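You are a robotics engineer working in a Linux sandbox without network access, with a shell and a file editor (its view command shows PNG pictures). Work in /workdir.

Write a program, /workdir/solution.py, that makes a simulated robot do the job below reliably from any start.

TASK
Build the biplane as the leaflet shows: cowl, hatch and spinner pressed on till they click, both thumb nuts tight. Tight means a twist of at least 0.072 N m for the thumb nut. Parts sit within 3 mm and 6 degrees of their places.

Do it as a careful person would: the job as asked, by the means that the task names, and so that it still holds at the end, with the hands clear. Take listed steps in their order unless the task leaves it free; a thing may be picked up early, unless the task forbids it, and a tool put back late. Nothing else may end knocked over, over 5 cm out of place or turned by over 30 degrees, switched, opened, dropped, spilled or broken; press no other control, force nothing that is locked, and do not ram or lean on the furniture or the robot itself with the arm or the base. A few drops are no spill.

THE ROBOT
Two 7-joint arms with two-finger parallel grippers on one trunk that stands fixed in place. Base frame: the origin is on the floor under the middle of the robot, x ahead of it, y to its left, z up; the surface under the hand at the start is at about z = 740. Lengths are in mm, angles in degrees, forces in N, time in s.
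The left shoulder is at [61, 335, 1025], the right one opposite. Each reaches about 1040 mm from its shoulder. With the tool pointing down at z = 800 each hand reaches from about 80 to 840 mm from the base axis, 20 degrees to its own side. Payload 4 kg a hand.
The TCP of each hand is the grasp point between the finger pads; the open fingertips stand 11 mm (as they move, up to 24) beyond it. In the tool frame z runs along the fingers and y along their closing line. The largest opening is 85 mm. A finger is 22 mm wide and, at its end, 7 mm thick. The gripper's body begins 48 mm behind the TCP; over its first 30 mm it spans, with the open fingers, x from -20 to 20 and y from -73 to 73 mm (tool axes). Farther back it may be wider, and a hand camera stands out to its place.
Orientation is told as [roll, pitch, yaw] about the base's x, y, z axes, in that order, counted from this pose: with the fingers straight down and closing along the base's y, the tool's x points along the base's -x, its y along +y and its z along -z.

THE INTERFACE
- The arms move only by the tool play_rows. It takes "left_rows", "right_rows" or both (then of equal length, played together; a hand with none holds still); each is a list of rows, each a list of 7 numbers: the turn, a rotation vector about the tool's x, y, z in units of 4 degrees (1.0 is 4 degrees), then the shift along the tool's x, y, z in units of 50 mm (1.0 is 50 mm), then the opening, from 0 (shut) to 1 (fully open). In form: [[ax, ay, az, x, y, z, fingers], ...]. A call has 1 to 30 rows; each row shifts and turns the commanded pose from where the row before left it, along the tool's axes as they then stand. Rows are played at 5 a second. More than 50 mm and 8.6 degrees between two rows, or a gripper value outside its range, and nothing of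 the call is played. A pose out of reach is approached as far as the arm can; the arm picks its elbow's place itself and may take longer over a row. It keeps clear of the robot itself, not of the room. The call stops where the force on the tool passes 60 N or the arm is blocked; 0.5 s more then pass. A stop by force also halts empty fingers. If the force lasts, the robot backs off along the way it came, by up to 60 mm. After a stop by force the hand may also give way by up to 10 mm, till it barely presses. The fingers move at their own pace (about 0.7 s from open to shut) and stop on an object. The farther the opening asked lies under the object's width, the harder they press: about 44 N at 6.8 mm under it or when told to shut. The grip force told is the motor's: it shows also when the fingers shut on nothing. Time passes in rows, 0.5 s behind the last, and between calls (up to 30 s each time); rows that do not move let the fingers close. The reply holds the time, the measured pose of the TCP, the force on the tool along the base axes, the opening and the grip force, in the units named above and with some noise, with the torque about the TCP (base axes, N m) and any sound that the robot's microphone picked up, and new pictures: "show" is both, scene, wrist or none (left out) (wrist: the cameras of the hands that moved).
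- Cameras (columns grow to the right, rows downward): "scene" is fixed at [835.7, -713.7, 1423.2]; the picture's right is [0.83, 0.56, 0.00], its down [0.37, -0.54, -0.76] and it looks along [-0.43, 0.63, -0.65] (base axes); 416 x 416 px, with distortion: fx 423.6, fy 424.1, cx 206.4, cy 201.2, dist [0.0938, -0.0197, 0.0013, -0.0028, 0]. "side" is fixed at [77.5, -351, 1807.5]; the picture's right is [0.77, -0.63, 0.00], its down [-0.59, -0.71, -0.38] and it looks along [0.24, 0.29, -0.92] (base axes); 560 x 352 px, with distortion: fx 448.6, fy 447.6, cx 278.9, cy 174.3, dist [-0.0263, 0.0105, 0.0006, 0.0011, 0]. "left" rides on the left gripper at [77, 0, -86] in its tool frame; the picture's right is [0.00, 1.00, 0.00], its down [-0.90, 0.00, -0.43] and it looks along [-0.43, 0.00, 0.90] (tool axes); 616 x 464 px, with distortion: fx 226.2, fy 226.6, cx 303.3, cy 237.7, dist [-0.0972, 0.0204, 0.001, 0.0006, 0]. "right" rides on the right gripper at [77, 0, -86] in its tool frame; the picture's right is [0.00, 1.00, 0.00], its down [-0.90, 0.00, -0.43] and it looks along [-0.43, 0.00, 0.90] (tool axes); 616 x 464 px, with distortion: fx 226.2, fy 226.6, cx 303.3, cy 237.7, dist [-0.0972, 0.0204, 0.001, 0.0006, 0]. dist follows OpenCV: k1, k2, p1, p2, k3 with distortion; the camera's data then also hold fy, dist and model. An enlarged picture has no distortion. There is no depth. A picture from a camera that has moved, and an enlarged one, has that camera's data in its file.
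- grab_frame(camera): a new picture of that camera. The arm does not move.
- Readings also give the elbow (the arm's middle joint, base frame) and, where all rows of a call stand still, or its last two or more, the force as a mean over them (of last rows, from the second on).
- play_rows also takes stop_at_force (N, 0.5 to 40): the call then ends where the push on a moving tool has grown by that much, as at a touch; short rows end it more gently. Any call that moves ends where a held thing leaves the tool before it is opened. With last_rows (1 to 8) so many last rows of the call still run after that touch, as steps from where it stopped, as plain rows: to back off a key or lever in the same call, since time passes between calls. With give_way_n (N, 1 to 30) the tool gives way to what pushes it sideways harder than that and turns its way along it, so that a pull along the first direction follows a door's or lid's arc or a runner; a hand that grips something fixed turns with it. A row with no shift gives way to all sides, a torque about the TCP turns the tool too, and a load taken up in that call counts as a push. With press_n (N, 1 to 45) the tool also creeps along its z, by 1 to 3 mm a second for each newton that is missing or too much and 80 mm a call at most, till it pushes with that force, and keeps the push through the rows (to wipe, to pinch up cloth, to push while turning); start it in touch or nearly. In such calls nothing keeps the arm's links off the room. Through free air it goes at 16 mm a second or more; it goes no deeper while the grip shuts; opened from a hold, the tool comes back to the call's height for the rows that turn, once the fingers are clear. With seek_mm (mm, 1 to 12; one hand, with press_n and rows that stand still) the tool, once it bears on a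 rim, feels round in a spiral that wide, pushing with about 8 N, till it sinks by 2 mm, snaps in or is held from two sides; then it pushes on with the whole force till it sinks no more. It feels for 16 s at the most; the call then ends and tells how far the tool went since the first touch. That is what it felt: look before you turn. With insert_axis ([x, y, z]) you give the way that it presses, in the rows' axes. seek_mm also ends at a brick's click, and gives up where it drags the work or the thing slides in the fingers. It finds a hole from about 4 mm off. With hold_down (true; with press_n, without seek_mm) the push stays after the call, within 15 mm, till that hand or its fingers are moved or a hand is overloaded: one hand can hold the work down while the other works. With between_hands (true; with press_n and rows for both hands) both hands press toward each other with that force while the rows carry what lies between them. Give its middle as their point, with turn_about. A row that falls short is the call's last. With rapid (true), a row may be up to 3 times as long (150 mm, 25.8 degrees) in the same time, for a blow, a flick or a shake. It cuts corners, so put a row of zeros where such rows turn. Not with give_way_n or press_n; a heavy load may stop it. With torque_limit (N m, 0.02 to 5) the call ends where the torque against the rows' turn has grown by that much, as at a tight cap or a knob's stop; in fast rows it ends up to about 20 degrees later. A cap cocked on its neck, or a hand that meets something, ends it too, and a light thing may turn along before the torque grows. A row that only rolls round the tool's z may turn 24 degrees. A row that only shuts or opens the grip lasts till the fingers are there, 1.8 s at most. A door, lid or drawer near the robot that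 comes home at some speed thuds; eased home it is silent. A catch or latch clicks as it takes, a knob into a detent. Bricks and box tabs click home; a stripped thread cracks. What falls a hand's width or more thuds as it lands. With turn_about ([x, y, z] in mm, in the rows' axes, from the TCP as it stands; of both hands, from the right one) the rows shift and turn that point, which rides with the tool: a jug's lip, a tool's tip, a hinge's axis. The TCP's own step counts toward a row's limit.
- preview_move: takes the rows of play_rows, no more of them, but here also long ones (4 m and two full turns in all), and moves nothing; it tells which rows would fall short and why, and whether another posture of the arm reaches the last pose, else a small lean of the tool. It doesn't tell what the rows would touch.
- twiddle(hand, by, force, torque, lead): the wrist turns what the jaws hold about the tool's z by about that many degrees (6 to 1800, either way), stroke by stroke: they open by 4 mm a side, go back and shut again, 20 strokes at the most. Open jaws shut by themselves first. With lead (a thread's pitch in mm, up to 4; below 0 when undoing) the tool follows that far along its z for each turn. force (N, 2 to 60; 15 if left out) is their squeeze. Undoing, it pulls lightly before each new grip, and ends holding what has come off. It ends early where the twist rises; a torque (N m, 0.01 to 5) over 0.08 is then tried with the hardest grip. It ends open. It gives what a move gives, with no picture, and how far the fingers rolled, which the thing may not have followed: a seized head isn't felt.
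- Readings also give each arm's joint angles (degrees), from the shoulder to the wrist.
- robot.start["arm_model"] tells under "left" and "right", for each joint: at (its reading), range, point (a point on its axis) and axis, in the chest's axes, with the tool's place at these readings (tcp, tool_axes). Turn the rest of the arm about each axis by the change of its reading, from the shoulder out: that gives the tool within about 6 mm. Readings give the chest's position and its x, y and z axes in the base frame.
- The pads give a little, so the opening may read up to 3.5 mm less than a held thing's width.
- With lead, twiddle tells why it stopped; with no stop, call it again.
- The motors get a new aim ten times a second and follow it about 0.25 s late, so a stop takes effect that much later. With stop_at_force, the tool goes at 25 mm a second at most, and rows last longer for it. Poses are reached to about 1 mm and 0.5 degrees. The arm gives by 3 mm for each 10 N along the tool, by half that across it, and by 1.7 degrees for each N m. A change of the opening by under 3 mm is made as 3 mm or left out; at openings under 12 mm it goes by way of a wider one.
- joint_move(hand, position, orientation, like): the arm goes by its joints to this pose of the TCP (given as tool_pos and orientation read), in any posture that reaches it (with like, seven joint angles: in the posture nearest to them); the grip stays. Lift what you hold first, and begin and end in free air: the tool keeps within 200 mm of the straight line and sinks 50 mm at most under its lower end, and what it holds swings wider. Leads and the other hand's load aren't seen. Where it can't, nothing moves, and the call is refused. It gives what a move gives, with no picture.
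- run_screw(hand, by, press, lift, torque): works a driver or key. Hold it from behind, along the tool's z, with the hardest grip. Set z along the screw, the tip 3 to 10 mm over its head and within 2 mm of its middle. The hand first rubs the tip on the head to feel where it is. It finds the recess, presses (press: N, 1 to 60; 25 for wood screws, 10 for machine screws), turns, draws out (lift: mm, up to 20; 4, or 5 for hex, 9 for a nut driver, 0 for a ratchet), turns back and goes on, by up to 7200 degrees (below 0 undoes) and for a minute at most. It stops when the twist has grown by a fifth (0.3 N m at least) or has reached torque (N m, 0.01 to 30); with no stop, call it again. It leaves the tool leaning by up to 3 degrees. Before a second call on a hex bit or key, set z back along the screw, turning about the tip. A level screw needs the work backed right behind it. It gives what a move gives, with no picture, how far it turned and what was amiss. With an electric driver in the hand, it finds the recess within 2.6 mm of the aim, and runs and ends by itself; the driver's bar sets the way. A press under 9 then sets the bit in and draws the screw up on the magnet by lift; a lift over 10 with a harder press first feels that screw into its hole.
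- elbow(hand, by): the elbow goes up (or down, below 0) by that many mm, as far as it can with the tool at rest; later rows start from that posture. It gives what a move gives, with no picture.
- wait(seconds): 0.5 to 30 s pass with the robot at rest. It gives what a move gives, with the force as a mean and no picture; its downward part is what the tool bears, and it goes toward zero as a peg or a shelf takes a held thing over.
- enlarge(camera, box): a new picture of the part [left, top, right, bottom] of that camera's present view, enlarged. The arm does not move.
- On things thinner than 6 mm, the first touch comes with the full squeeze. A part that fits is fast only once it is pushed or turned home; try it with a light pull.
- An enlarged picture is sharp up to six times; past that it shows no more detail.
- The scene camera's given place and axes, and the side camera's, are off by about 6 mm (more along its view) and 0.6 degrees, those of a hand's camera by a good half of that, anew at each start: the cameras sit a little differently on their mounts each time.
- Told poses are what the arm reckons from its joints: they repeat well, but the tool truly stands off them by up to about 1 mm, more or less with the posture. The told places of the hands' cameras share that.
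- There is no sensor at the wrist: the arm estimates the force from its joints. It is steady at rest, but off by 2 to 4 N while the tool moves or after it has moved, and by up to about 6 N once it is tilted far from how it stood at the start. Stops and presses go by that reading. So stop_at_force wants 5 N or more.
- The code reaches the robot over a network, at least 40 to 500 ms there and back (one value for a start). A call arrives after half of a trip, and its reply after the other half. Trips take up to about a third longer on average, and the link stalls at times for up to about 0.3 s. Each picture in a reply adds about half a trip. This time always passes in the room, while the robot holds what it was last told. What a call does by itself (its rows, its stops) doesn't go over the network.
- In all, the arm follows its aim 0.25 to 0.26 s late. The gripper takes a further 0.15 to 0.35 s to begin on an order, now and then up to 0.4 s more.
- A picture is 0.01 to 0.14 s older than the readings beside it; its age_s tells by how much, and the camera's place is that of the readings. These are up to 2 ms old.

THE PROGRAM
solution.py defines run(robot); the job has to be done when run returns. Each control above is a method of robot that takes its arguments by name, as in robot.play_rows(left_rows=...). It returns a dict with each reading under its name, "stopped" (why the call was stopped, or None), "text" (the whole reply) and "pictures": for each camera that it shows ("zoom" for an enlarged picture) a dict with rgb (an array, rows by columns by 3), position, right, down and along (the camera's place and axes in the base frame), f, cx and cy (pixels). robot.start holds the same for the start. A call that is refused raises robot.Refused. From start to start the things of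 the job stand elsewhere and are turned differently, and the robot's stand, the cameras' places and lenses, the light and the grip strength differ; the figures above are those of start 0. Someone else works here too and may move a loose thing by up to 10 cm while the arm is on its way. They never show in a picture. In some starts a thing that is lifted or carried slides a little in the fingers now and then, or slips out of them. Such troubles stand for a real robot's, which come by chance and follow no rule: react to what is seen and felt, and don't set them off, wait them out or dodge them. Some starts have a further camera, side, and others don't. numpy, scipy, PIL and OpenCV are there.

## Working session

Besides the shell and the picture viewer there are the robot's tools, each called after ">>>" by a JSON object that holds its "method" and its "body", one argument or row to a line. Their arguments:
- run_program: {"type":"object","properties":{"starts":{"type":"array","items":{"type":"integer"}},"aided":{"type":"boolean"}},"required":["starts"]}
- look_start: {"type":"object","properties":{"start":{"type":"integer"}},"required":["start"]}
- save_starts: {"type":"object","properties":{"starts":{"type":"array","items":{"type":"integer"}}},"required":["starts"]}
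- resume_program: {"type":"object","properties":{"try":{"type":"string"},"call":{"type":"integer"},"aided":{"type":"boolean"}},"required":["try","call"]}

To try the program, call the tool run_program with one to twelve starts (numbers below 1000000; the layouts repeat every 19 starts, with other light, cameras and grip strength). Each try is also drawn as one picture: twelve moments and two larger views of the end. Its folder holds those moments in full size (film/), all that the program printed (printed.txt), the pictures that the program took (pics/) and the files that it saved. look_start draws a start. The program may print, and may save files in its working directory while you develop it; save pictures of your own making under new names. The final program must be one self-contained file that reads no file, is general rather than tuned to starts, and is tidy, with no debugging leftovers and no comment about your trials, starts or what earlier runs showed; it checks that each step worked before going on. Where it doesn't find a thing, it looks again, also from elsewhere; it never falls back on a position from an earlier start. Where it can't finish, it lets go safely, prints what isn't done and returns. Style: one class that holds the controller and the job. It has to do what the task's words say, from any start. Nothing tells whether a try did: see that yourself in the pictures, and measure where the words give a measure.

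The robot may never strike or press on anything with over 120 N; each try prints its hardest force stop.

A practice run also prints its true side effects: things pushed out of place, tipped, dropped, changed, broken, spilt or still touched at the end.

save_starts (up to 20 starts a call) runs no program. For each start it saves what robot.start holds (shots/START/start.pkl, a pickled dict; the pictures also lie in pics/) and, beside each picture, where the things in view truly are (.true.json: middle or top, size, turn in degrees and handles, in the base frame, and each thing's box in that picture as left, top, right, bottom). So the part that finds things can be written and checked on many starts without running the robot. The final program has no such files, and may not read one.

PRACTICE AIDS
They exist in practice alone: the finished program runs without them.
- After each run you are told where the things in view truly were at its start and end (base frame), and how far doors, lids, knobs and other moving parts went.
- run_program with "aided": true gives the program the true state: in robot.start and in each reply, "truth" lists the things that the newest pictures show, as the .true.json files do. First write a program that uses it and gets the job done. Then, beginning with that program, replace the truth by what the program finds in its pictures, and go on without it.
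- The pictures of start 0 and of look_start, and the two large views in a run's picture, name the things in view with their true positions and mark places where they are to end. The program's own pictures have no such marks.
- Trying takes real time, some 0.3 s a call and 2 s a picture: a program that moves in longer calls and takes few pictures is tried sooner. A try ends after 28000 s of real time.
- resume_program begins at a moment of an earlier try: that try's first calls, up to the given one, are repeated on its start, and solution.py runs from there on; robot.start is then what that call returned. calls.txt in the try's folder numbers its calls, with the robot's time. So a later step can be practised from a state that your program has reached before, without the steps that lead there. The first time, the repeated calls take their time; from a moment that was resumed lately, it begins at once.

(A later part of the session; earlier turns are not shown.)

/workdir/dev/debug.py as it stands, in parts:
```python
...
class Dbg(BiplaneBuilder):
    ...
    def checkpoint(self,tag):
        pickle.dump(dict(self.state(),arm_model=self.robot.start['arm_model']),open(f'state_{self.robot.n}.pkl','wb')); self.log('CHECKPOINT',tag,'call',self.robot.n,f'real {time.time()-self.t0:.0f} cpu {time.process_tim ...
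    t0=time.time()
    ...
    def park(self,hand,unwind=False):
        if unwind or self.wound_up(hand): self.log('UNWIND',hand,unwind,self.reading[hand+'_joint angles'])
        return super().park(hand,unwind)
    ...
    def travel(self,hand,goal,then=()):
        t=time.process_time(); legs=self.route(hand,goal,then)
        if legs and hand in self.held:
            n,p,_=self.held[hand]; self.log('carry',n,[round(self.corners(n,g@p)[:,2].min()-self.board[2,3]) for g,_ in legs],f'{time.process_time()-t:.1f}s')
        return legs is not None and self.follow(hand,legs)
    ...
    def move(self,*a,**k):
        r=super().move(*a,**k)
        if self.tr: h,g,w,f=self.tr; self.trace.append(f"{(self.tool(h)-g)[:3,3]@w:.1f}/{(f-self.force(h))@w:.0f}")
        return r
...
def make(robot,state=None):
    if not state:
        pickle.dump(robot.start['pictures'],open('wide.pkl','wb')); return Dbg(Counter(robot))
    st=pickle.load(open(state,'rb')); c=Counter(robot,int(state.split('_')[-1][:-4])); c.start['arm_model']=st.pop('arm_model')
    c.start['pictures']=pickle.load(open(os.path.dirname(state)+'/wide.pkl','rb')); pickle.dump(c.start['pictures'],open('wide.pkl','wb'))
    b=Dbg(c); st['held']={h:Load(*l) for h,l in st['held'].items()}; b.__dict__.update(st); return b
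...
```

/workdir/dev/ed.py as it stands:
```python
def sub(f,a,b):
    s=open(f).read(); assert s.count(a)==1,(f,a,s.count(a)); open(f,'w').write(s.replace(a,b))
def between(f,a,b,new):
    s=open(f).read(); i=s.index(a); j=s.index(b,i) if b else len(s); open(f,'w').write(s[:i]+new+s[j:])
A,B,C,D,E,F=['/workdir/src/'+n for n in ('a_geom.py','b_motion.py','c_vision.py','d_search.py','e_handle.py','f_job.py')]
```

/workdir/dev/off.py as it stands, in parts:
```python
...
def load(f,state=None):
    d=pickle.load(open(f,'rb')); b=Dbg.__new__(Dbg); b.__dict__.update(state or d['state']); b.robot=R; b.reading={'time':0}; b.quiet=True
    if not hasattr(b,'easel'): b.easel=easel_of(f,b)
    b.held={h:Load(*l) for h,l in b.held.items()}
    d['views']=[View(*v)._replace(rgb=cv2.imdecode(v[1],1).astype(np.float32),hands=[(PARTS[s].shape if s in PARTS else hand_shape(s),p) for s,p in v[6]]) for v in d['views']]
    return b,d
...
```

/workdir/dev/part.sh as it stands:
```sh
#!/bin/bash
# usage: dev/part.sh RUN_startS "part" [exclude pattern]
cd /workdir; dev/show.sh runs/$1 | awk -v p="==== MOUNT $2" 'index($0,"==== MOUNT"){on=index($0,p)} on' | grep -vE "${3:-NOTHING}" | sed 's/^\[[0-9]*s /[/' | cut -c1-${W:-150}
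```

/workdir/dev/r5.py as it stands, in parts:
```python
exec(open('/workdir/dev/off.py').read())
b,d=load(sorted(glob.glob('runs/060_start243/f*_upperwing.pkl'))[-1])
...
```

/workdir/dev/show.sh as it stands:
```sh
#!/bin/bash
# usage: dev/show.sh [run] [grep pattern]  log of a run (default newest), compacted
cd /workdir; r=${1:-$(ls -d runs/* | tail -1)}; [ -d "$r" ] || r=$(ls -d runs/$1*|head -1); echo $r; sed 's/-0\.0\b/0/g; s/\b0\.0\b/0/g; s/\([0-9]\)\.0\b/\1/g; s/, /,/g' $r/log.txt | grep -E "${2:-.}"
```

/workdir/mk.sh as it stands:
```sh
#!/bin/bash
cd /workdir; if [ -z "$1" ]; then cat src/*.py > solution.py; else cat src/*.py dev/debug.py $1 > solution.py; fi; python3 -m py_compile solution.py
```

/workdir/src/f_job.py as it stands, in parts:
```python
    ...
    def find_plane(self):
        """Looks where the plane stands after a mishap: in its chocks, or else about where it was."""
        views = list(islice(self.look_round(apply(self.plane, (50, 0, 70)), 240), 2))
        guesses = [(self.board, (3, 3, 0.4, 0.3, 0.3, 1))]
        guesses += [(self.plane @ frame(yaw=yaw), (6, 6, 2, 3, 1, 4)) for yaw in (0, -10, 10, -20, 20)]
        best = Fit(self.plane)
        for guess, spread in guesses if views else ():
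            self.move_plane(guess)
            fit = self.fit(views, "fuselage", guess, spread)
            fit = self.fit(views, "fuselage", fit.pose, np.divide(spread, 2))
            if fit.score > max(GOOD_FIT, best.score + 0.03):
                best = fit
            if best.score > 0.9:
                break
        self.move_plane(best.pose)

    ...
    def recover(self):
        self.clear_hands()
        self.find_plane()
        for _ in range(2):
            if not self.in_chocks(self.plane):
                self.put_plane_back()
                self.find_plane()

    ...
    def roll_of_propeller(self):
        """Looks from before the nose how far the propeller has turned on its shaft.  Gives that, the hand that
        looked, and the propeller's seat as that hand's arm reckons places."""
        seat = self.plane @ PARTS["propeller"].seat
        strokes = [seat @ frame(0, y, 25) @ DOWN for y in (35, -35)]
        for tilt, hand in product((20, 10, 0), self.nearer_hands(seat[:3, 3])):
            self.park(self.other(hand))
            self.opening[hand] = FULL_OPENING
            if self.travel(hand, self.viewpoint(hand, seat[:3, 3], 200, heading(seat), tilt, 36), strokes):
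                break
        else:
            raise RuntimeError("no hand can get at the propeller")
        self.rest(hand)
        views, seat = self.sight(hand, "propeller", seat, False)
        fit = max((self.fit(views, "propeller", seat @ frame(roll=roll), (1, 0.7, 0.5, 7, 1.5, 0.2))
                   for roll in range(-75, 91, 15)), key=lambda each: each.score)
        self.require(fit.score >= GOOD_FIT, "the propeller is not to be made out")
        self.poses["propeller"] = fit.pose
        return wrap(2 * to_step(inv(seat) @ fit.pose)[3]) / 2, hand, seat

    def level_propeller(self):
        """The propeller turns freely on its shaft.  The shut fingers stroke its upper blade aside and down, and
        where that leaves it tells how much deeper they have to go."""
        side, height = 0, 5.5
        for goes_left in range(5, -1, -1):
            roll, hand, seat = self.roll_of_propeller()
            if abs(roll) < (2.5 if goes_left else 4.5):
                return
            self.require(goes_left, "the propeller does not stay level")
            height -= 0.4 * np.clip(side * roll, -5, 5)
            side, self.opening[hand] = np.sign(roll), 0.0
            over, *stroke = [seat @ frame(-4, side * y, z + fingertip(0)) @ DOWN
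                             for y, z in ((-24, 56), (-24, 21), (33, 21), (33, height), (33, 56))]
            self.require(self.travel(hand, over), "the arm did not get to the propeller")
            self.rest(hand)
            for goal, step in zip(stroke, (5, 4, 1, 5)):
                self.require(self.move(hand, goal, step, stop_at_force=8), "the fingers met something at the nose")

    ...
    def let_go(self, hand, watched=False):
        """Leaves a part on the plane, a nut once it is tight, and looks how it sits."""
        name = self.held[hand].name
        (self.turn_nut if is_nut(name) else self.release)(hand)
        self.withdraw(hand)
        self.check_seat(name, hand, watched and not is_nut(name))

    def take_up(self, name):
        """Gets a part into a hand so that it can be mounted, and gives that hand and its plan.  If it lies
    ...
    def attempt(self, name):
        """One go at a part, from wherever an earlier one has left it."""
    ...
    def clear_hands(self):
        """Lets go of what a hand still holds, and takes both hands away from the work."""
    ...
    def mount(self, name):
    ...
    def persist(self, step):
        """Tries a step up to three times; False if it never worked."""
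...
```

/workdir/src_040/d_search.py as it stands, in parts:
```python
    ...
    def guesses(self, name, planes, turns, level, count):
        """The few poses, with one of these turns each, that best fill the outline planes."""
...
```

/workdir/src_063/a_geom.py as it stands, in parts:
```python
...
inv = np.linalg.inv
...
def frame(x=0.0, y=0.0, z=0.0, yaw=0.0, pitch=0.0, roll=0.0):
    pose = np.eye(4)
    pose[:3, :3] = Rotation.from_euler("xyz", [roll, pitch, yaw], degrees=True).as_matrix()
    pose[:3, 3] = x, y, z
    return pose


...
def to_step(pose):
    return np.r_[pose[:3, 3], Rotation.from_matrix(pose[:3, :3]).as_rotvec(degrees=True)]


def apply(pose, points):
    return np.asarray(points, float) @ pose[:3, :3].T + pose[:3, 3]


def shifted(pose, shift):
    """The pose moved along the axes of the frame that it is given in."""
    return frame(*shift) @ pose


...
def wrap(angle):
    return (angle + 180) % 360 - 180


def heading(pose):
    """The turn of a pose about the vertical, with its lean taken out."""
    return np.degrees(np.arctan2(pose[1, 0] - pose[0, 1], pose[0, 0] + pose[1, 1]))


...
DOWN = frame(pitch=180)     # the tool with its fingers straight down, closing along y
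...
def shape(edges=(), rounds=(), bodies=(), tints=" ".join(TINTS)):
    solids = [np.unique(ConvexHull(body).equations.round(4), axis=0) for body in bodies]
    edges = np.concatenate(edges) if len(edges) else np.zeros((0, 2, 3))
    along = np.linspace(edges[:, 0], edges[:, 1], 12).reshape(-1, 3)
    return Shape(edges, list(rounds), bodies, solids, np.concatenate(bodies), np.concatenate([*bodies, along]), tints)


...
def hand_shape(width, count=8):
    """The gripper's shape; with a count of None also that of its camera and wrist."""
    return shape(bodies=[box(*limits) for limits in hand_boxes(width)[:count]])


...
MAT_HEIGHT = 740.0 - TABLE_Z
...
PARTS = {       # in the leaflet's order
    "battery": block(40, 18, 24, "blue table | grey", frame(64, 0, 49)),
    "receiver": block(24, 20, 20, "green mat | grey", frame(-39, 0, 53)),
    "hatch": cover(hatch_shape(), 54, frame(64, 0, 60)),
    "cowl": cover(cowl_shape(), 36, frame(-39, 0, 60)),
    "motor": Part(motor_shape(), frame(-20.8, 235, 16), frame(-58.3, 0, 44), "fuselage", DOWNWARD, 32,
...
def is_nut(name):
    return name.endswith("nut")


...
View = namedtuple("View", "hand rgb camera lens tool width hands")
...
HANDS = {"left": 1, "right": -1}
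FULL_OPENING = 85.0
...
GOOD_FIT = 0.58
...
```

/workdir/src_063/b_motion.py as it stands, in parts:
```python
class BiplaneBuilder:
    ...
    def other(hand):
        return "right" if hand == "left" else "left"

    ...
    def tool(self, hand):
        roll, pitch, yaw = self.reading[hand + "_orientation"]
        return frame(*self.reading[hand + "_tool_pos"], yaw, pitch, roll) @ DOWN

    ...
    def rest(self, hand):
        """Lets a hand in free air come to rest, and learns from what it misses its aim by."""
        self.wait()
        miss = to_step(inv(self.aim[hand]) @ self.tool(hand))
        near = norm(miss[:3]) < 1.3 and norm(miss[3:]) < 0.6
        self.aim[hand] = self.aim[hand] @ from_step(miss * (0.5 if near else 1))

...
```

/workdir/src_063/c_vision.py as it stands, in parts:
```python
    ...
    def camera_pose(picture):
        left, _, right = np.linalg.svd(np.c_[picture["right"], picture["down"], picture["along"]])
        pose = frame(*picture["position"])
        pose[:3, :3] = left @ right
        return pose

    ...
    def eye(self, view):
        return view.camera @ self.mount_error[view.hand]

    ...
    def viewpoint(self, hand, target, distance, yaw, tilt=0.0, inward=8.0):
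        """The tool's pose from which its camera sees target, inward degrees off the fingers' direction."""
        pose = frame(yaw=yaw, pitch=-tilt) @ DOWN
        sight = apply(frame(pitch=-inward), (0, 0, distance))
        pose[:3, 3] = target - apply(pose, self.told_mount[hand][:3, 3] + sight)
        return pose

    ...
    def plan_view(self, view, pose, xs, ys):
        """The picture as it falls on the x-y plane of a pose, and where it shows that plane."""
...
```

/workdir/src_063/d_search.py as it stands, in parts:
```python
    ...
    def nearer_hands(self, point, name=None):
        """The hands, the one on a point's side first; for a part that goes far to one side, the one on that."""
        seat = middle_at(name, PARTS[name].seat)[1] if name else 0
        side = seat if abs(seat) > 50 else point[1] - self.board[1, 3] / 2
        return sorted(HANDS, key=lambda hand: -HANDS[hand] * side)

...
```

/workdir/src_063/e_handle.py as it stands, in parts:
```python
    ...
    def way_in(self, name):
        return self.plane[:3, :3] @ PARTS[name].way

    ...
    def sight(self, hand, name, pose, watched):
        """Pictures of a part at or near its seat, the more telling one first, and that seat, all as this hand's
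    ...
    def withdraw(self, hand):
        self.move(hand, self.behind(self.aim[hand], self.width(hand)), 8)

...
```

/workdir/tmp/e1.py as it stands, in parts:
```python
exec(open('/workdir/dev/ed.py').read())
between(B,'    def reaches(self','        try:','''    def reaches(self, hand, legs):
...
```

```bash
cd /workdir && W=150 dev/part.sh 065_start274 spinner | head -120
```

```text
[c340] ==== MOUNT spinner
[c345] PLAN spinner right grip [-12,0,-6,0,0,0] gap 16 from [-52.2,-340,30,0,-3.5,0] lean 3 to [-94.7,-0.3,44,0,0,0] 0.6s
[c348] fit100 spinner 0.34 doubt 0.31 d [1.6,-3.5,0,0,0,-0.3]
[c348] fit101 spinner 0.34 doubt 0.60 d [1.5,-3.5,0.1,0.1,0.1,-0.4]
[c348] !! TROUBLE spinner RuntimeError('the spinner is not where it was')
[c349] fingers right 37.6 -> 37.6 0.1
[c361] fit102 fuselage 0.91 doubt 0.11 d [0.5,-0.4,0.1,0.1,-0.1,0]
[c361] fit103 fuselage 0.91 doubt 0.10 d [0,0,0,0,0,0]
[c361] PLANE [0.5,-0.4,0,0,0,0] True
[c372] rec104 spinner 0.86 [-55.7,-339.8,14.8,146.5,-12.5,59.1] awk 50 5.7s
[c380] PLAN spinner left grip [-12,0,0,0,15,0] gap 16 from [-55.7,-339.8,14.8,-0.3,-44,-0.4] lean 29 to [-94.8,-0.4,44,0,0,0] 1.5s
[c384] fit105 spinner 1.00 doubt 0.51 d [0.4,-0.9,0,0,0,0.3]
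[c387] fingers left 0 -> 16 36.9
[c387] way out [-15,4,3]
[c391] carry spinner [58,73,36] 0.2s
[c394] watch True [-51,-150,149] [0.1,-21.8,114.8]
[c397] fit106 motor 0.91 doubt 0.32 d [-0.2,-0.2,0,0,0,0]
[c397] fit107 motor 0.82 doubt 0.86 d [0,0.1,0,0,0,0.1]
[c397] fit108 motor 0.82 doubt 0.78 d [0.3,0.3,0.1,0,0,0.1]
[c397] fit109 spinner 0.95 doubt 0.14 d [0.9,-0.2,-0.7,0,0.1,0.1]
[c398] feed clearance -0.51
[c405] push stopped left [5.3,0.2,0.2] dF [0,-1,0] w 16
   c421 play_rows {'heard': 'snap'}
[c421] press True -1.1/2 -1.1/2 -1/4 -0.9/4 -0.6/5 -0.5/7 -0.4/7 -0.1/9 0/9 0.3/11 0.5/11 0.6/11 0.9/13 0.9/13 1.5/15 2/13
[c422] RELEASE spinner rel seat [1.5,-0.9,1.6,-0.1,-0.7,-0.3]
[c423] fingers left 22 -> 21.9 0.1
[c423] !! PATH left -1.19 0 hand of 6
[c427] fit110 motor 0.46 doubt 0.24 d [-0.8,-3.6,0,0,0,-0.1]
[c427] fit111 motor 0.24 doubt 1.04 d [-0.5,2.1,1.1,0,-0.1,0.1]
[c427] fit112 motor 0.42 doubt 0.46 d [-0.8,-3.8,0,0,0,0.4]
[c427] fit113 motor 0.25 doubt 1.51 d [-7.4,4.3,0.2,0,0,-0.1]
[c427] !! TROUBLE spinner RuntimeError('the motor is not to be seen in its place')
[c428] fingers left 27.9 -> 28.1 0.1
[c433] fingers right 91.2 -> 85.2 0.1
[c445] fit114 fuselage 0.28 doubt 0.25 d [1.7,-4.2,0,0.1,0.2,-0.7]
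[c445] fit115 fuselage 0.27 doubt 0.18 d [0,0.4,0,0,0,0]
[c445] fit116 fuselage 0.33 doubt 0.21 d [0.9,-18.3,0.5,0.9,-0.3,3.1]
[c445] fit117 fuselage 0.40 doubt 0.22 d [0.3,-1.4,-0.1,1.4,0.3,2.5]
[c445] fit118 fuselage 0.25 doubt 0.30 d [2.5,-0.7,0.3,1.9,0.4,5.2]
[c445] fit119 fuselage 0.28 doubt 0.29 d [0.8,0.2,-0.3,0.1,0.2,0.1]
[c445] fit120 fuselage 0.37 doubt 0.21 d [-0.7,-17.6,-0.7,4.3,0,-4.4]
[c445] fit121 fuselage 0.53 doubt 0.21 d [-0.4,-7.8,0.5,-0.9,-0.3,2.5]
[c445] fit122 fuselage 0.23 doubt 0.38 d [0.8,-5.6,-0.6,1,-0.3,-5.3]
[c445] fit123 fuselage 0.24 doubt 0.37 d [-0.1,-0.4,0.3,-0.8,0.1,-0.2]
[c445] fit124 fuselage 0.28 doubt 0.40 d [-1.2,-3.1,-1.1,-1.4,-0.4,-11]
[c445] fit125 fuselage 0.29 doubt 0.29 d [0,-2.3,0.1,-0.4,0.1,-1.3]
[c445] PLANE [0.3,-0.6,0,0,0,0] True
[c447] watch True [-102,163,149] [-0.1,-22.1,-90.2]
[c449] fit126 motor 0.18 doubt 0.82 d [-1.2,1.8,-0.3,0,0,0.1]
[c449] fit127 motor 0.36 doubt 0.97 d [6,3.7,0,0,0,-0.4]
[c449] !! TROUBLE spinner RuntimeError('the motor is not to be seen in its place')
[c450] fingers left 91.2 -> 85.2 0.1
[c462] fit128 fuselage 0.26 doubt 0.26 d [2,-3.3,0,0,0.2,-1]
[c462] fit129 fuselage 0.27 doubt 0.18 d [0,-0.6,0,0,0,0.3]
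[c462] fit130 fuselage 0.38 doubt 0.21 d [1.4,-16.1,-2.2,5,-0.4,5.3]
[c462] fit131 fuselage 0.47 doubt 0.18 d [1.5,-1.7,0.1,2,-0.1,1.4]
[c462] fit132 fuselage 0.30 doubt 0.32 d [4.5,-1.2,-0.5,-0.4,0.5,4.7]
[c462] fit133 fuselage 0.30 doubt 0.35 d [-0.5,0.5,0.3,1.9,0.1,0.5]
[c462] fit134 fuselage 0.35 doubt 0.26 d [-1.5,-10.4,0.5,3.9,-0.2,-1.9]
[c462] fit135 fuselage 0.46 doubt 0.17 d [-0.1,-8.4,0.4,2.3,-0.1,-1.4]
[c462] fit136 fuselage 0.25 doubt 0.53 d [2.8,-5.9,-0.7,1,-0.5,-5.3]
[c462] fit137 fuselage 0.22 doubt 0.35 d [1.9,-1.3,-0.6,0.6,-0.1,0.3]
[c462] fit138 fuselage 0.26 doubt 0.30 d [-1.7,-9,-0.4,4.4,-0.9,-5.7]
[c462] fit139 fuselage 0.31 doubt 0.24 d [-0.7,-6.9,-0.3,3,-0.2,0.2]
[c462] PLANE [0.3,-0.6,0,0,0,0] True
[c464] watch True [-102,163,149] [-0.2,-21.8,-89.8]
[c466] fit140 motor 0.14 doubt 0.91 d [-1.6,1.7,-0.3,0,0,0.1]
[c466] fit141 motor 0.28 doubt 0.94 d [5.5,3.9,0,0,0,-0.3]
[c466] !! TROUBLE spinner RuntimeError('the motor is not to be seen in its place')
[c467] fingers left 91.2 -> 85.2 0.1
[c479] fit142 fuselage 0.28 doubt 0.24 d [1.6,-4.1,-0.1,0.1,0,-0.6]
[c479] fit143 fuselage 0.29 doubt 0.18 d [0,-0.4,0,0,0,0]
[c479] fit144 fuselage 0.30 doubt 0.28 d [1.4,-12.3,0.4,2.6,0.1,0]
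[c479] fit145 fuselage 0.40 doubt 0.20 d [0.1,-6.1,-0.2,0.9,0.1,5.6]
[c479] fit146 fuselage 0.28 doubt 0.35 d [4.6,-2.1,-0.7,1.1,-0.1,5.2]
[c479] fit147 fuselage 0.28 doubt 0.29 d [1.1,1,0.3,0.4,0.2,-0.1]
[c479] fit148 fuselage 0.26 doubt 0.37 d [-1.5,-0.7,-0.7,-0.3,0.2,-3.2]
[c479] fit149 fuselage 0.28 doubt 0.37 d [-0.5,1,-0.4,-1.2,0.3,-0.7]
[c479] fit150 fuselage 0.22 doubt 0.49 d [1.9,-6.3,-0.9,0.8,0.2,-5.5]
[c479] fit151 fuselage 0.23 doubt 0.48 d [1.2,0.4,0.4,0.4,0.1,0]
[c479] fit152 fuselage 0.25 doubt 0.39 d [-0.4,-3.9,-1.3,1.3,-1.2,-7.7]
[c479] fit153 fuselage 0.31 doubt 0.25 d [-0.9,-2.1,0.3,0,0.4,-3.4]
[c479] PLANE [0.3,-0.6,0,0,0,0] True
[c481] watch True [-102,163,149] [0.4,-22.3,-90.5]
[c483] fit154 motor 0.09 doubt 1.01 d [-1.3,1.4,-0.2,0,0,0.1]
[c483] fit155 motor 0.28 doubt 0.90 d [5.3,4.5,0,0,0,-0.3]
[c483] !! TROUBLE spinner RuntimeError('the motor is not to be seen in its place')
[c484] fingers left 91.2 -> 85.2 0
[c496] fit156 fuselage 0.27 doubt 0.27 d [0.7,-3.7,0.2,0,0,-0.9]
[c496] fit157 fuselage 0.28 doubt 0.18 d [0.1,-1.1,0,0,-0.1,0.1]
[c496] fit158 fuselage 0.32 doubt 0.23 d [-1.4,-17.6,-1.2,4.3,0.3,5.4]
[c496] fit159 fuselage 0.45 doubt 0.19 d [3.3,-1.3,0.5,2.1,-0.3,1.3]
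[c496] fit160 fuselage 0.26 doubt 0.38 d [4.7,-0.2,-1.3,1.3,0.4,4.7]
[c496] fit161 fuselage 0.28 doubt 0.33 d [-0.6,-1.1,0.1,0.3,0,0.5]
[c496] fit162 fuselage 0.36 doubt 0.24 d [-1.8,-10.5,0.9,3.8,-0.1,-2]
[c496] fit163 fuselage 0.44 doubt 0.17 d [0.1,-8.4,0.1,2.5,0,-1.4]
[c496] fit164 fuselage 0.24 doubt 0.42 d [1.6,-6.5,0.1,0.6,-0.5,-5.4]
[c496] fit165 fuselage 0.22 doubt 0.37 d [1.4,0.2,0.4,-0.5,0,-0.2]
[c496] fit166 fuselage 0.24 doubt 0.42 d [-2.8,5.9,0.4,1.1,0,-6.7]
[c496] fit167 fuselage 0.27 doubt 0.37 d [0.8,-0.2,-0.7,-0.5,0.3,-2.4]
[c496] PLANE [0.3,-0.6,0,0,0,0] True
[c498] watch True [-102,163,149] [-0.1,-22.1,-90]
[c500] fit168 motor 0.17 doubt 0.82 d [-1.5,2,-0.3,0,0,0.1]
[c500] fit169 motor 0.43 doubt 0.91 d [5.5,3.7,0,0,0,-0.3]
[c500] !! TROUBLE spinner RuntimeError('the motor is not to be seen in its place')
[c501] fingers left 91.2 -> 85.2 0.1
[c513] fit170 fuselage 0.29 doubt 0.23 d [0.7,-4.9,0,0,-0.1,-0.5]
[c513] fit171 fuselage 0.29 doubt 0.18 d [0,-0.2,0,0,0,0.1]
[c513] fit172 fuselage 0.36 doubt 0.22 d [1.3,-17.1,-2.3,4.7,-0.7,5.6]
[c513] fit173 fuselage 0.46 doubt 0.18 d [1.3,-1.2,0,2,0.3,1.1]
[c513] fit174 fuselage 0.26 doubt 0.35 d [2.4,-2,-0.8,1.7,0.3,5.6]
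[c513] fit175 fuselage 0.27 doubt 0.34 d [1.2,0.6,-0.4,0.4,0.1,0.1]
[c513] fit176 fuselage 0.38 doubt 0.18 d [-1.8,-17.6,1.4,6.9,0.4,-3.9]
[c513] fit177 fuselage 0.45 doubt 0.18 d [-0.4,-1.4,-0.1,-0.6,-0.2,0.7]
[c513] fit178 fuselage 0.26 doubt 0.44 d [1.1,-5.6,-0.8,1,0,-5.2]
[c513] fit179 fuselage 0.21 doubt 0.44 d [0.4,-0.2,0.1,-0.3,0.2,-0.2]
[c513] fit180 fuselage 0.29 doubt 0.38 d [-0.7,-1,-0.7,2.4,-0.6,-12.3]
[c513] fit181 fuselage 0.32 doubt 0.32 d [-0.6,-0.8,0.8,1,0.2,0.7]
[c513] PLANE [0.3,-0.6,0,0,0,0] True
[c515] watch True [-102,163,149] [-0.1,-21.9,-90.3]
```

```bash
cd /workdir && sed -n 186,300p src/c_vision.py; grep -n "^GOOD_FIT" src/*.py; grep -n "def look_round" -A25 src/d_search.py; python3 dev/mont.py tmp/m.png 4 0.6 runs/065_start290/pics/{000_left,000_right,005_left,006_right,012_left,013_right,019_left,020_right}.png runs/065_start274/f109_spinner_?.jpg runs/065_start274/f110_motor_0.jpg runs/065_start274/f114_fuselage_0.jpg $(ls runs/065_start275/f*roll_0.jpg runs/065_start289/f*roll_0.jpg)
```

```text
    def plan_view(self, view, pose, xs, ys):
        """The picture as it falls on the x-y plane of a pose, and where it shows that plane."""
        grid = np.stack([*np.meshgrid(xs, ys, indexing="ij"), np.zeros((len(xs), len(ys)))], axis=-1)
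        world, eye = apply(pose, grid), self.eye(view)
        pixels = self.project(view, world).astype(np.float32)
        seen = ((pixels > 1) & (pixels < np.array(view.rgb.shape[1::-1]) - 2)).all(axis=-1)
        seen &= (world - eye[:3, 3]) @ eye[:3, 2] > 0.5 * norm(world - eye[:3, 3], axis=-1)
        seen &= cv2.remap(self.silhouettes(view, view.hands, 4), pixels, None, cv2.INTER_NEAREST) == 0
        return cv2.remap(view.rgb, pixels, None, cv2.INTER_LINEAR), seen

    # ------------------------------------------------------------- finding the board and cameras

    def match_board(self, views, height):
        """The board's rough pose, from the pattern of its yellow wings, and how well that matches."""
        cell, span = 5.0, np.arange(-500, 500.1, 5.0)
        xs, ys = np.arange(-200, 1300, cell), np.arange(-1000, 1000, cell)
        votes = np.zeros((len(xs), len(ys)), np.float32)
        for view in views:
            rgb, seen = self.plan_view(view, frame(z=height + 18), xs, ys)
            red, green, blue = np.moveaxis(rgb + 6, -1, 0)
            votes += seen * np.where((green > 1.9 * blue) & (red > green) & (red < 1.7 * green), 1, -1)
        wings = [apply(part.stand, part.shape.corners)[:, :2] for name, part in PARTS.items()
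                 if "wing" in name or name == "tailplane"]

        def match(yaw):
            pattern = np.zeros((len(span), len(span)), np.uint8)
            for corners in wings:
                cells = (corners @ frame(yaw=yaw)[:2, :2].T - span[0]) / cell
                cv2.fillConvexPoly(pattern, cv2.convexHull(np.rint(cells[:, ::-1]).astype(np.int32)), 1)
            border = cv2.dilate(pattern, np.ones((7, 7), np.uint8)) - pattern
            merit = cv2.matchTemplate(np.sign(votes), pattern - border.astype(np.float32), cv2.TM_CCORR)
            i, j = np.unravel_index(merit.argmax(), merit.shape)
            return merit[i, j] / (pattern + border).sum(), yaw, xs[i] - span[0], ys[j] - span[0]

        rough = max(match(yaw) for yaw in range(-180, 180, 4))[1]
        merit, yaw, x, y = max(match(yaw) for yaw in rough + np.arange(-3, 3.1, 0.5))
        return frame(x, y, height, yaw), merit

    def find_board(self):
        height = MAT_HEIGHT
        views = [self.view(hand, self.wide[hand]) for hand in HANDS]
        for x in (None, 520, 380, 650):
            if x is not None:
                for hand, side in HANDS.items():
                    self.travel(hand, frame(x, side * 220, height + 380) @ DOWN)
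                views = [self.look(hand) for hand in HANDS]
            self.board, merit = self.match_board(views, height)
            self.plane, self.easel = self.board, self.board @ frame(230, 15, TABLE_Z)
            if merit > 0.45:
                self.poses = {name: self.board @ part.stand for name, part in PARTS.items()
                              if part.stand is not None}
                return True
        return False

    def find_easel(self, view):
        """Takes note of where the easel stands behind the board, if a picture from high above shows it."""
        fits = [self.fit([view], "easel", self.board @ frame(265, y, TABLE_Z), (15, 25, 0.5, 0.2, 0.5, 6))
                for y in (-60, 0, 60, 120)]
        best = max(fits, key=lambda fit: fit.support)
        if best.score > 0.85 and best.support > 50:
            self.easel = best.pose

    def calibrate(self, hand):
        """Finds how the camera really sits on the hand, and the board's pose, from several views of
        the fuselage."""
        side = HANDS[hand]
        self.park(self.other(hand))
        sightings = []
        for yaw, tilt, inward in ((50, 0, 8), (140, 0, 8), (230, 0, 8), (310, 22, 38), (280, 8, 38), (140, 28, 8),
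                                  (50, 28, 8), (110, -12, 8), (200, 20, 8)):
            if len(sightings) == 7:
                break
            target, yaw = apply(self.board, (30, 0, 70)), self.bearing(hand, self.board) + side * yaw
            if not self.travel(hand, self.viewpoint(hand, target, 247 + 1.65 * inward, yaw, tilt, inward)):
                continue
            self.wait()
            view = self.look(hand, apply(self.board, box(-66, 150, -30, 30, 60, 112)), 5)
            fit = self.fit([view], "fuselage", self.board, (5, 5, 5, 0.6, 0.6, 1.2))
            if fit.score > 0.6:
                sightings.append((view.camera, inv(self.eye(view)) @ fit.pose))
                self.solve_mount(hand, sightings)
        return len(sightings) >= 3

    def solve_mount(self, hand, sightings):
        def level(x):
            return frame(*x[6:])

        def misfit(x):
            errors = [to_step(inv(level(x)) @ camera @ from_step(x[:6]) @ seen) / (0.3, 0.3, 0.3, 0.1, 0.1, 0.1)
                      for camera, seen in sightings]
            return np.r_[np.ravel(errors), x[:6] / (4, 4, 4, 0.5, 0.5, 0.5), (x[8] - MAT_HEIGHT) / 0.4]

        start = np.r_[to_step(self.mount_error[hand]), self.board[:3, 3], heading(self.board)]
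        solution = least_squares(misfit, start, loss="soft_l1", f_scale=2).x
        self.mount_error[hand] = from_step(solution[:6])
        change = level(solution) @ inv(self.board)
        self.poses = {name: change @ pose for name, pose in self.poses.items()}
        self.board = self.plane = level(solution)

src/a_geom.py:648:GOOD_FIT = 0.58
205:    def look_round(self, spot, size):
206-        """Pictures of a spot from one side after another."""
207-        used = []
208-        for hand, turn in product(self.nearer_hands(spot), (0, 90, 180, 45, 135, -45, 225, -90)):
209-            yaw = self.bearing(hand, frame(*spot)) + HANDS[hand] * (turn + 20)
210-            tool = self.viewpoint(hand, spot, max(305, 1.2 * size), yaw, 0, 26)
211-            blind = hidden(spot[None] + (0, 0, 4), self.planned_view(hand, tool).camera[:3, 3], self.scene()[:2])
212-            if (all(abs(wrap(yaw - each)) > 60 for each in used) and not blind[0]
213-                    and clearance(apply(tool, hand_points(FULL_OPENING)), self.scene()) >= 20):
214-                self.park(self.other(hand))
215-                self.opening[hand] = FULL_OPENING
216-                if self.travel(hand, tool):
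217-                    self.wait()
218-                    used.append(yaw)
219-                    yield self.look(hand, [spot], 0.4 * size + 16)
220-
221-    def examine(self, name, spot):
222-        """Looks at a spot till two sides show something like a part there, and takes note of it if it is one."""
223-        sights, size = [], size_of(name)
224-        for count, view in enumerate(self.look_round(spot, size), 1):
225-            sight = view, self.evidence(view, name)
226-            if self.homes_at(name, spot) or self.shows(*sight, spot, size):
227-                sights.append(sight)
228-            if len(sights) == 2 or count == 2 + 2 * len(sights):
229-                break
230-        fit = self.recognise(sights, name, spot) if sights else Fit(None)
```

View /workdir/tmp/m.png

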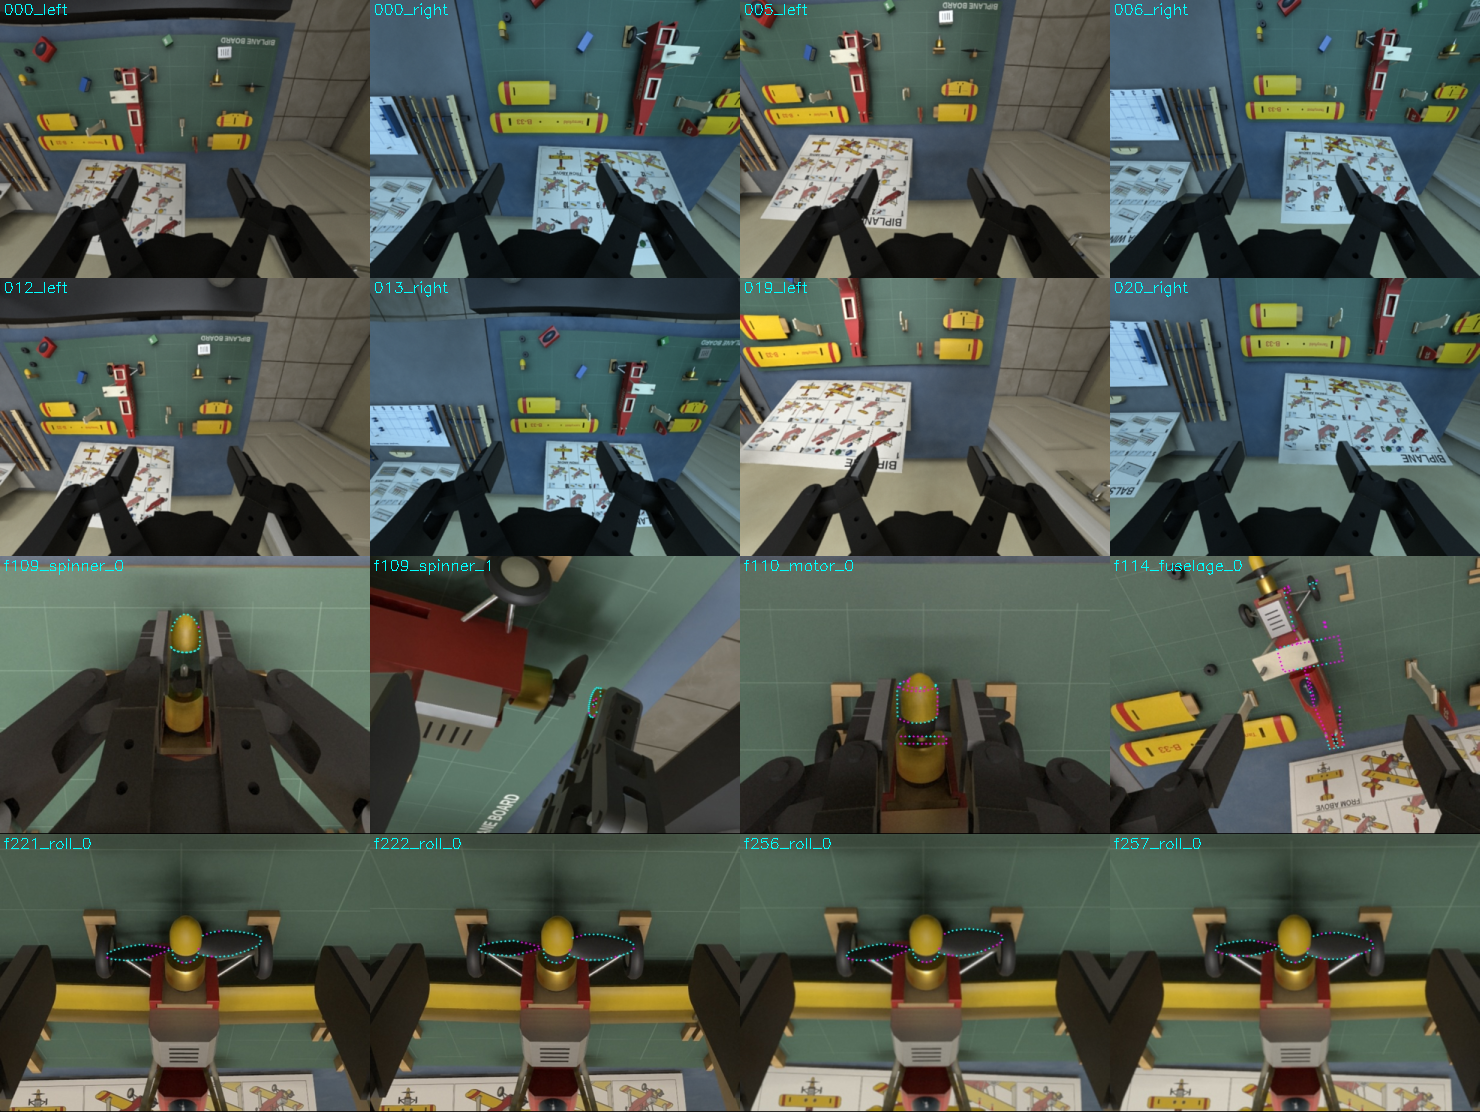

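```bash
cd /workdir && cp -r src src_065 && cat > dev/board.py <<'E'
exec(open('/workdir/dev/off.py').read())
from multiprocessing import Pool
def votes(b,views,mode):
    height=MAT_HEIGHT; cell, span = 5.0, np.arange(-500, 500.1, 5.0)
    xs, ys = np.arange(-200, 1300, cell), np.arange(-1000, 1000, cell)
    votes = np.zeros((len(xs), len(ys)), np.float32)
    for view in views:
        rgb, seen = b.plan_view(view, frame(z=height + 18), xs, ys)
        red, green, blue = np.moveaxis(rgb + 6, -1, 0)
        if mode==0: y=(green > 1.9 * blue) & (red > green) & (red < 1.7 * green)
        else: y=(red*green > 3.2*blue**2) & (red > 0.8*green) & (red < 1.8 * green)
        votes += seen * np.where(y, 1, -1)
    wings = [apply(part.stand, part.shape.corners)[:, :2] for name, part in PARTS.items() if "wing" in name or name == "tailplane"]
    def match(yaw):
        pattern = np.zeros((len(span), len(span)), np.uint8)
        for corners in wings:
            cells = (corners @ frame(yaw=yaw)[:2, :2].T - span[0]) / cell
            cv2.fillConvexPoly(pattern, cv2.convexHull(np.rint(cells[:, ::-1]).astype(np.int32)), 1)
        border = cv2.dilate(pattern, np.ones((7, 7), np.uint8)) - pattern
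        merit = cv2.matchTemplate(np.sign(votes), pattern - border.astype(np.float32), cv2.TM_CCORR)
        i, j = np.unravel_index(merit.argmax(), merit.shape)
        return merit[i, j] / (pattern + border).sum(), yaw, xs[i] - span[0], ys[j] - span[0], i, j, pattern
    rough = max((match(yaw) for yaw in range(-12, 13, 4)),key=lambda m:m[0])[1]
    m=max((match(yaw) for yaw in rough + np.arange(-3, 3.1, 1.0)),key=lambda m:m[0])
    cols=[]
    for view in views:
        rgb,seen=b.plan_view(view, frame(z=height + 18), xs, ys); i,j,p=m[4:]; n=len(span)
        k=(cv2.erode(p,np.ones((3,3),np.uint8))>0)&seen[i:i+n,j:j+n]
        if k.sum()>50: c=np.median(rgb[i:i+n,j:j+n][k]+6,axis=0); cols.append((c[0]/c[1],c[1]/c[2],c[0]*c[1]/c[2]**2))
    return m[:4],cols
def one(f):
    pics=pickle.load(open(f,'rb')); b=Dbg.__new__(Dbg); b.held={}; b.mount_error={h:np.eye(4) for h in HANDS}
    views=[]
    for h in HANDS:
        p=pics[h]; cam=b.camera_pose(p); tool=cam@inv(MOUNT)
        views.append(View(h,cv2.GaussianBlur(p['rgb'].astype(np.float32),(0,0),.7),cam,(p['f'],p.get('fy',p['f']),p['cx'],p['cy'],np.array(p['dist'],float)),tool,85,[(hand_shape(85),tool)]))
    return f,votes(b,views,0),votes(b,views,1)
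MOUNT=np.eye(4); MOUNT[:3,:3]=np.c_[[0,1,0],[-.903,0,-.43],[-.43,0,.903]]; MOUNT[:3,3]=77,0,-86
fs={f.split('start')[1]:f for f in sorted(glob.glob('runs/*/wide.pkl'))}
with Pool(os.cpu_count()) as p: R_=p.map(one,list(fs.values()))
m=np.array([[r[1][0][0],r[2][0][0]] for r in R_]); print(len(m),'min',m.min(0),'pct',np.percentile(m,[2,10,50],axis=0).round(2).tolist())
c=np.array([x for r in R_ for x in r[2][1]]); print('r/g, g/b, rg/bb pct',np.percentile(c,[0,1,5,50,95,99,100],axis=0).round(2).tolist())
for r in R_:
    d=np.abs(np.subtract(r[1][0],r[2][0]))
    if min(r[1][0][0],r[2][0][0])<.55 or d[1]>1.1 or d[2:].max()>5.1: print(r[0],np.round(r[1][0],2),np.round(r[2][0],2),np.round(r[2][1],2).tolist())
E
time timeout 200 python3 dev/board.py
```

```text
153 min [0.36856098 0.62545696] pct [[0.6, 0.64], [0.66, 0.7], [0.72, 0.75]]
r/g, g/b, rg/bb pct [[0.97, 2.53, 7.7], [1.1, 2.72, 8.48], [1.18, 3.09, 11.44], [1.25, 3.9, 19.18], [1.33, 4.42, 25.36], [1.35, 4.64, 28.34], [1.43, 4.83, 30.46]]
runs/040_start163/wide.pkl [  0.44   0.   375.    40.  ] [  0.75   0.   375.    30.  ] [[1.2300000190734863, 3.259999990463257, 13.0600004196167], [1.0099999904632568, 3.119999885559082, 9.770000457763672]]
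runs/065_start290/wide.pkl [3.7e-01 0.0e+00 3.8e+02 4.0e+01] [  0.71   0.   380.    35.  ] [[1.2000000476837158, 3.759999990463257, 16.90999984741211], [0.9700000286102295, 2.990000009536743, 8.6899995803833]]
real	0m19.189s
user	0m28.478s
sys	0m5.182s
```

```bash
cd /workdir && python3 - <<'E'
exec(open('/workdir/dev/ed.py').read())
sub(F,'''        guesses += [(self.plane @ frame(yaw=yaw), (6, 6, 2, 3, 1, 4)) for yaw in (0, -10, 10, -20, 20)]
''','''        for wheels, tail in sorted(product((0, -20, 20, -40, 40), (0, -30, 30, -60, 60)), key=norm):   # steps aside
            swung = frame(-40, wheels, 0, np.degrees(np.arcsin((tail - wheels) / 210))) @ frame(40)
            guesses.append((self.plane @ swung, (6, 6, 2, 3, 1, 4)))
''')
sub(F,'''        (self.turn_nut if is_nut(name) else self.release)(hand)
        self.withdraw(hand)
''','''        (self.turn_nut if is_nut(name) else self.release)(hand)
        if name == "spinner":       # the fingers might catch on the propeller's blades
            self.move(hand, shifted(self.aim[hand], self.way_in(name) * -12), 3)
        self.withdraw(hand)
''')
s=open(F).read()
a=s.index('        seat = self.plane @ PARTS["propeller"].seat\n        strokes'); b=s.index('    def level_propeller')
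s=s[:a]+'''        place = self.plane @ PARTS["propeller"].seat
        strokes = [place @ frame(0, y, 25) @ DOWN for y in (35, -35)]
        for hand, tilt in product(self.nearer_hands(place[:3, 3]), (20, 10, 0)):
            self.park(self.other(hand))
            self.opening[hand] = FULL_OPENING
            if self.travel(hand, self.viewpoint(hand, place[:3, 3], 200, heading(place), tilt, 36), strokes):
                self.rest(hand)
                views, seat = self.sight(hand, "propeller", place, False)
                fit = max((self.fit(views, "propeller", seat @ frame(roll=roll), (1, 0.7, 0.5, 7, 1.5, 0.2))
                           for roll in range(-75, 91, 15)), key=lambda each: each.score)
                if fit.score >= GOOD_FIT + 0.05:
                    self.poses["propeller"] = fit.pose
                    return wrap(2 * to_step(inv(seat) @ fit.pose)[3]) / 2, hand, seat
        raise RuntimeError("the propeller is not to be made out")

'''+s[b:]
open(F,'w').write(s)
E
cat > dev/r5.py <<'E'
exec(open('/workdir/dev/off.py').read())
for n in (114,128,142):
    b,d=load(f'runs/065_start274/f{n}_fuselage.pkl'); b.look_round=lambda *a:iter(d['views']); b.log=lambda *a:print(*a)
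    t=time.time(); b.find_plane(); print(round(time.time()-t,1),'s',b.fit(d['views'],'fuselage',b.plane,(1,1,.5,.3,.3,.5)).score)
E
timeout 200 python3 dev/r5.py; grep -n "CHECKPOINT\|c43[3-9]\|c445" runs/065_start274/log.txt | cut -c1-90 | tail -18 | head -6
```

```text
PLANE [  3.6 -32.    0.1  -0.   -0.1   9. ] False
4.3 s 0.8930581613508443
PLANE [  3.6 -32.1   0.1  -0.   -0.1   9. ] False
4.3 s 0.9035250463821892
PLANE [  3.8 -32.1  -0.1   0.   -0.1   9. ] False
4.2 s 0.8802946593001841
132:[488s c275] CHECKPOINT before motor call 275 real 278 cpu 29
152:[539s c307] CHECKPOINT before propeller call 307 real 306 cpu 31
173:[592s c340] CHECKPOINT before spinner call 340 real 334 cpu 32
207:[758s c433] fingers right 91.2 -> 85.2 0.1
208:[780s c445] fit114 fuselage 0.28 doubt 0.25 d [1.7, -4.2, -0.0, 0.1, 0.2, -0.7]
209:[780s c445] fit115 fuselage 0.27 doubt 0.18 d [-0.0, 0.4, -0.0, 0.0, 0.0, 0.0]
```

```bash
cd /workdir && python3 - <<'E'
exec(open('/workdir/dev/ed.py').read())
sub(C,'''            votes += seen * np.where((green > 1.9 * blue) & (red > green) & (red < 1.7 * green), 1, -1)
''','''            yellow = (red * green > 3.2 * blue ** 2) & (red > 0.8 * green) & (red < 1.8 * green)
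            votes += seen * np.where(yellow, 1, -1)
''')
import pickle
d=pickle.load(open('runs/065_start274/f110_motor.pkl','rb'))
s=dict(d['state']); s['arm_model']=pickle.load(open('runs/065_start274/state_340.pkl','rb'))['arm_model']
print(s['held'], s['mounted'], s['fast'])
pickle.dump(s,open('runs/065_start274/state_427.pkl','wb'))
E
cat > dev/r4.py <<'E'
def run(robot):
    b=make(robot,'/workdir/runs/065_start274/state_427.pkl'); b.aim={h:b.tool(h) for h in HANDS}; b.tried=[]
    b.recover(); b.attempt('spinner'); print(b.mounted); b.mount('tailplane'); b.persist(b.level_propeller); b.clear_hands()
E
awk 'length>120' src/*.py; ./mk.sh dev/r4.py
```

```text
{} ['battery', 'receiver', 'hatch', 'cowl', 'motor', 'propeller'] True
```

>>> {"method": "resume_program", "body": {
  "try": "065_start274",
  "call": 427
}}

```text
start 274: the program crashed; ended at 795 s after 22 calls; force stops 0; side effects: biplane fuselage tipped; picture: runs/066_start274/film.png
truly, at the start (base frame, mm): lower wing middle [643.0, 331.0, 768.0], turned -90.0 degrees; lower wing middle [563.0, -261.0, 768.0], turned -90.0 degrees; wing strut middle [576.0, 170.0, 799.0], turned -90.0 degrees; wing strut middle [576.0, -100.0, 799.0], turned -90.0 degrees; upper wing middle [643.0, -205.0, 768.0], turned -90.0 degrees; tailplane middle [564.0, 340.0, 766.0], turned -90.0 degrees; tail fin middle [646.0, 214.0, 781.0], turned -90.0 degrees; micro receiver middle [331.0, 244.0, 762.0], turned 57.0 degrees; two-cell battery middle [378.0, -260.0, 764.0], turned 170.0 degrees; nose motor middle [437.0, 270.0, 768.0], turned -90.0 degrees; small propeller middle [459.0, 370.0, 782.0], turned -90.0 degrees; thumb nut middle [369.0, -129.0, 758.0], turned -152.0 degrees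; thumb nut middle [510.0, -143.0, 758.0], turned -171.0 degrees; top cowl middle [370.0, 189.0, 761.0], turned -66.0 degrees; canopy hatch middle [450.0, -110.0, 766.0], turned -63.0 degrees; spinner cone middle [419.0, -305.0, 781.0], turned -90.0 degrees
truly, at the end (base frame, mm): lower wing middle [643.0, 331.0, 768.0], turned -90.0 degrees; lower wing middle [563.0, -261.0, 768.0], turned -90.0 degrees; wing strut middle [576.0, 170.0, 799.0], turned -90.0 degrees; wing strut middle [576.0, -100.0, 799.0], turned -90.0 degrees; upper wing middle [643.0, -205.0, 768.0], turned -90.0 degrees; tailplane middle [564.0, 340.0, 766.0], turned -90.0 degrees; tail fin middle [646.0, 214.0, 781.0], turned -90.0 degrees; micro receiver middle [444.0, 114.0, 799.0], turned 52.0 degrees; two-cell battery middle [545.0, 108.0, 782.0], turned -142.0 degrees; nose motor middle [394.0, 127.0, 764.0], turned 92.0 degrees; small propeller middle [382.0, 126.0, 762.0], turned -87.0 degrees; thumb nut middle [369.0, -129.0, 758.0], turned -152.0 degrees; thumb nut middle [510.0, -143.0, 758.0], turned -171.0 degrees; top cowl middle [443.0, 119.0, 799.0], turned 38.0 degrees; canopy hatch middle [545.0, 118.0, 781.0], turned 38.0 degrees; spinner cone middle [369.0, 126.0, 760.0], turned 91.0 degrees
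Traceback (most recent call last):
  File "solution.py", line 2494, in run
    b.recover(); b.attempt('spinner'); print(b.mounted); b.mount('tailplane'); b.persist(b.level_propeller); b.clear_hands()
                 ~~~~~~~~~^^^^^^^^^^^
  File "solution.py", line 2448, in attempt
    try: return super().attempt(name)
                ~~~~~~~~~~~~~~~^^^^^^
  File "solution.py", line 2245, in attempt
    self.check_seat(name)
    ~~~~~~~~~~~~~~~^^^^^^
  File "solution.py", line 2189, in check_seat
    if not (hand and self.seen_at_seat(hand, name, watched) or self.seen_from_side(name) or self.fast):
                                                               ~~~~~~~~~~~~~~~~~~~^^^^^^
  File "solution.py", line 2101, in seen_from_side
    if self.watch(hand, name, self.poses[name]) and self.seen_at_seat(hand, name, False):
                                                    ~~~~~~~~~~~~~~~~~^^^^^^^^^^^^^^^^^^^
  File "solution.py", line 2088, in seen_at_seat
    views, seat = self.sight(hand, name, self.poses[name], watched)
                  ~~~~~~~~~~^^^^^^^^^^^^^^^^^^^^^^^^^^^^^^^^^^^^^^^
  File "solution.py", line 1842, in sight
    self.require(seen, f"the {onto} is not to be seen in its place")
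    ~~~~~~~~~~~~^^^^^^^^^^^^^^^^^^^^^^^^^^^^^^^^^^^^^^^^^^^^^^^^^^^^
  File "solution.py", line 679, in require
    raise RuntimeError(complaint)
RuntimeError: the motor is not to be seen in its place
```

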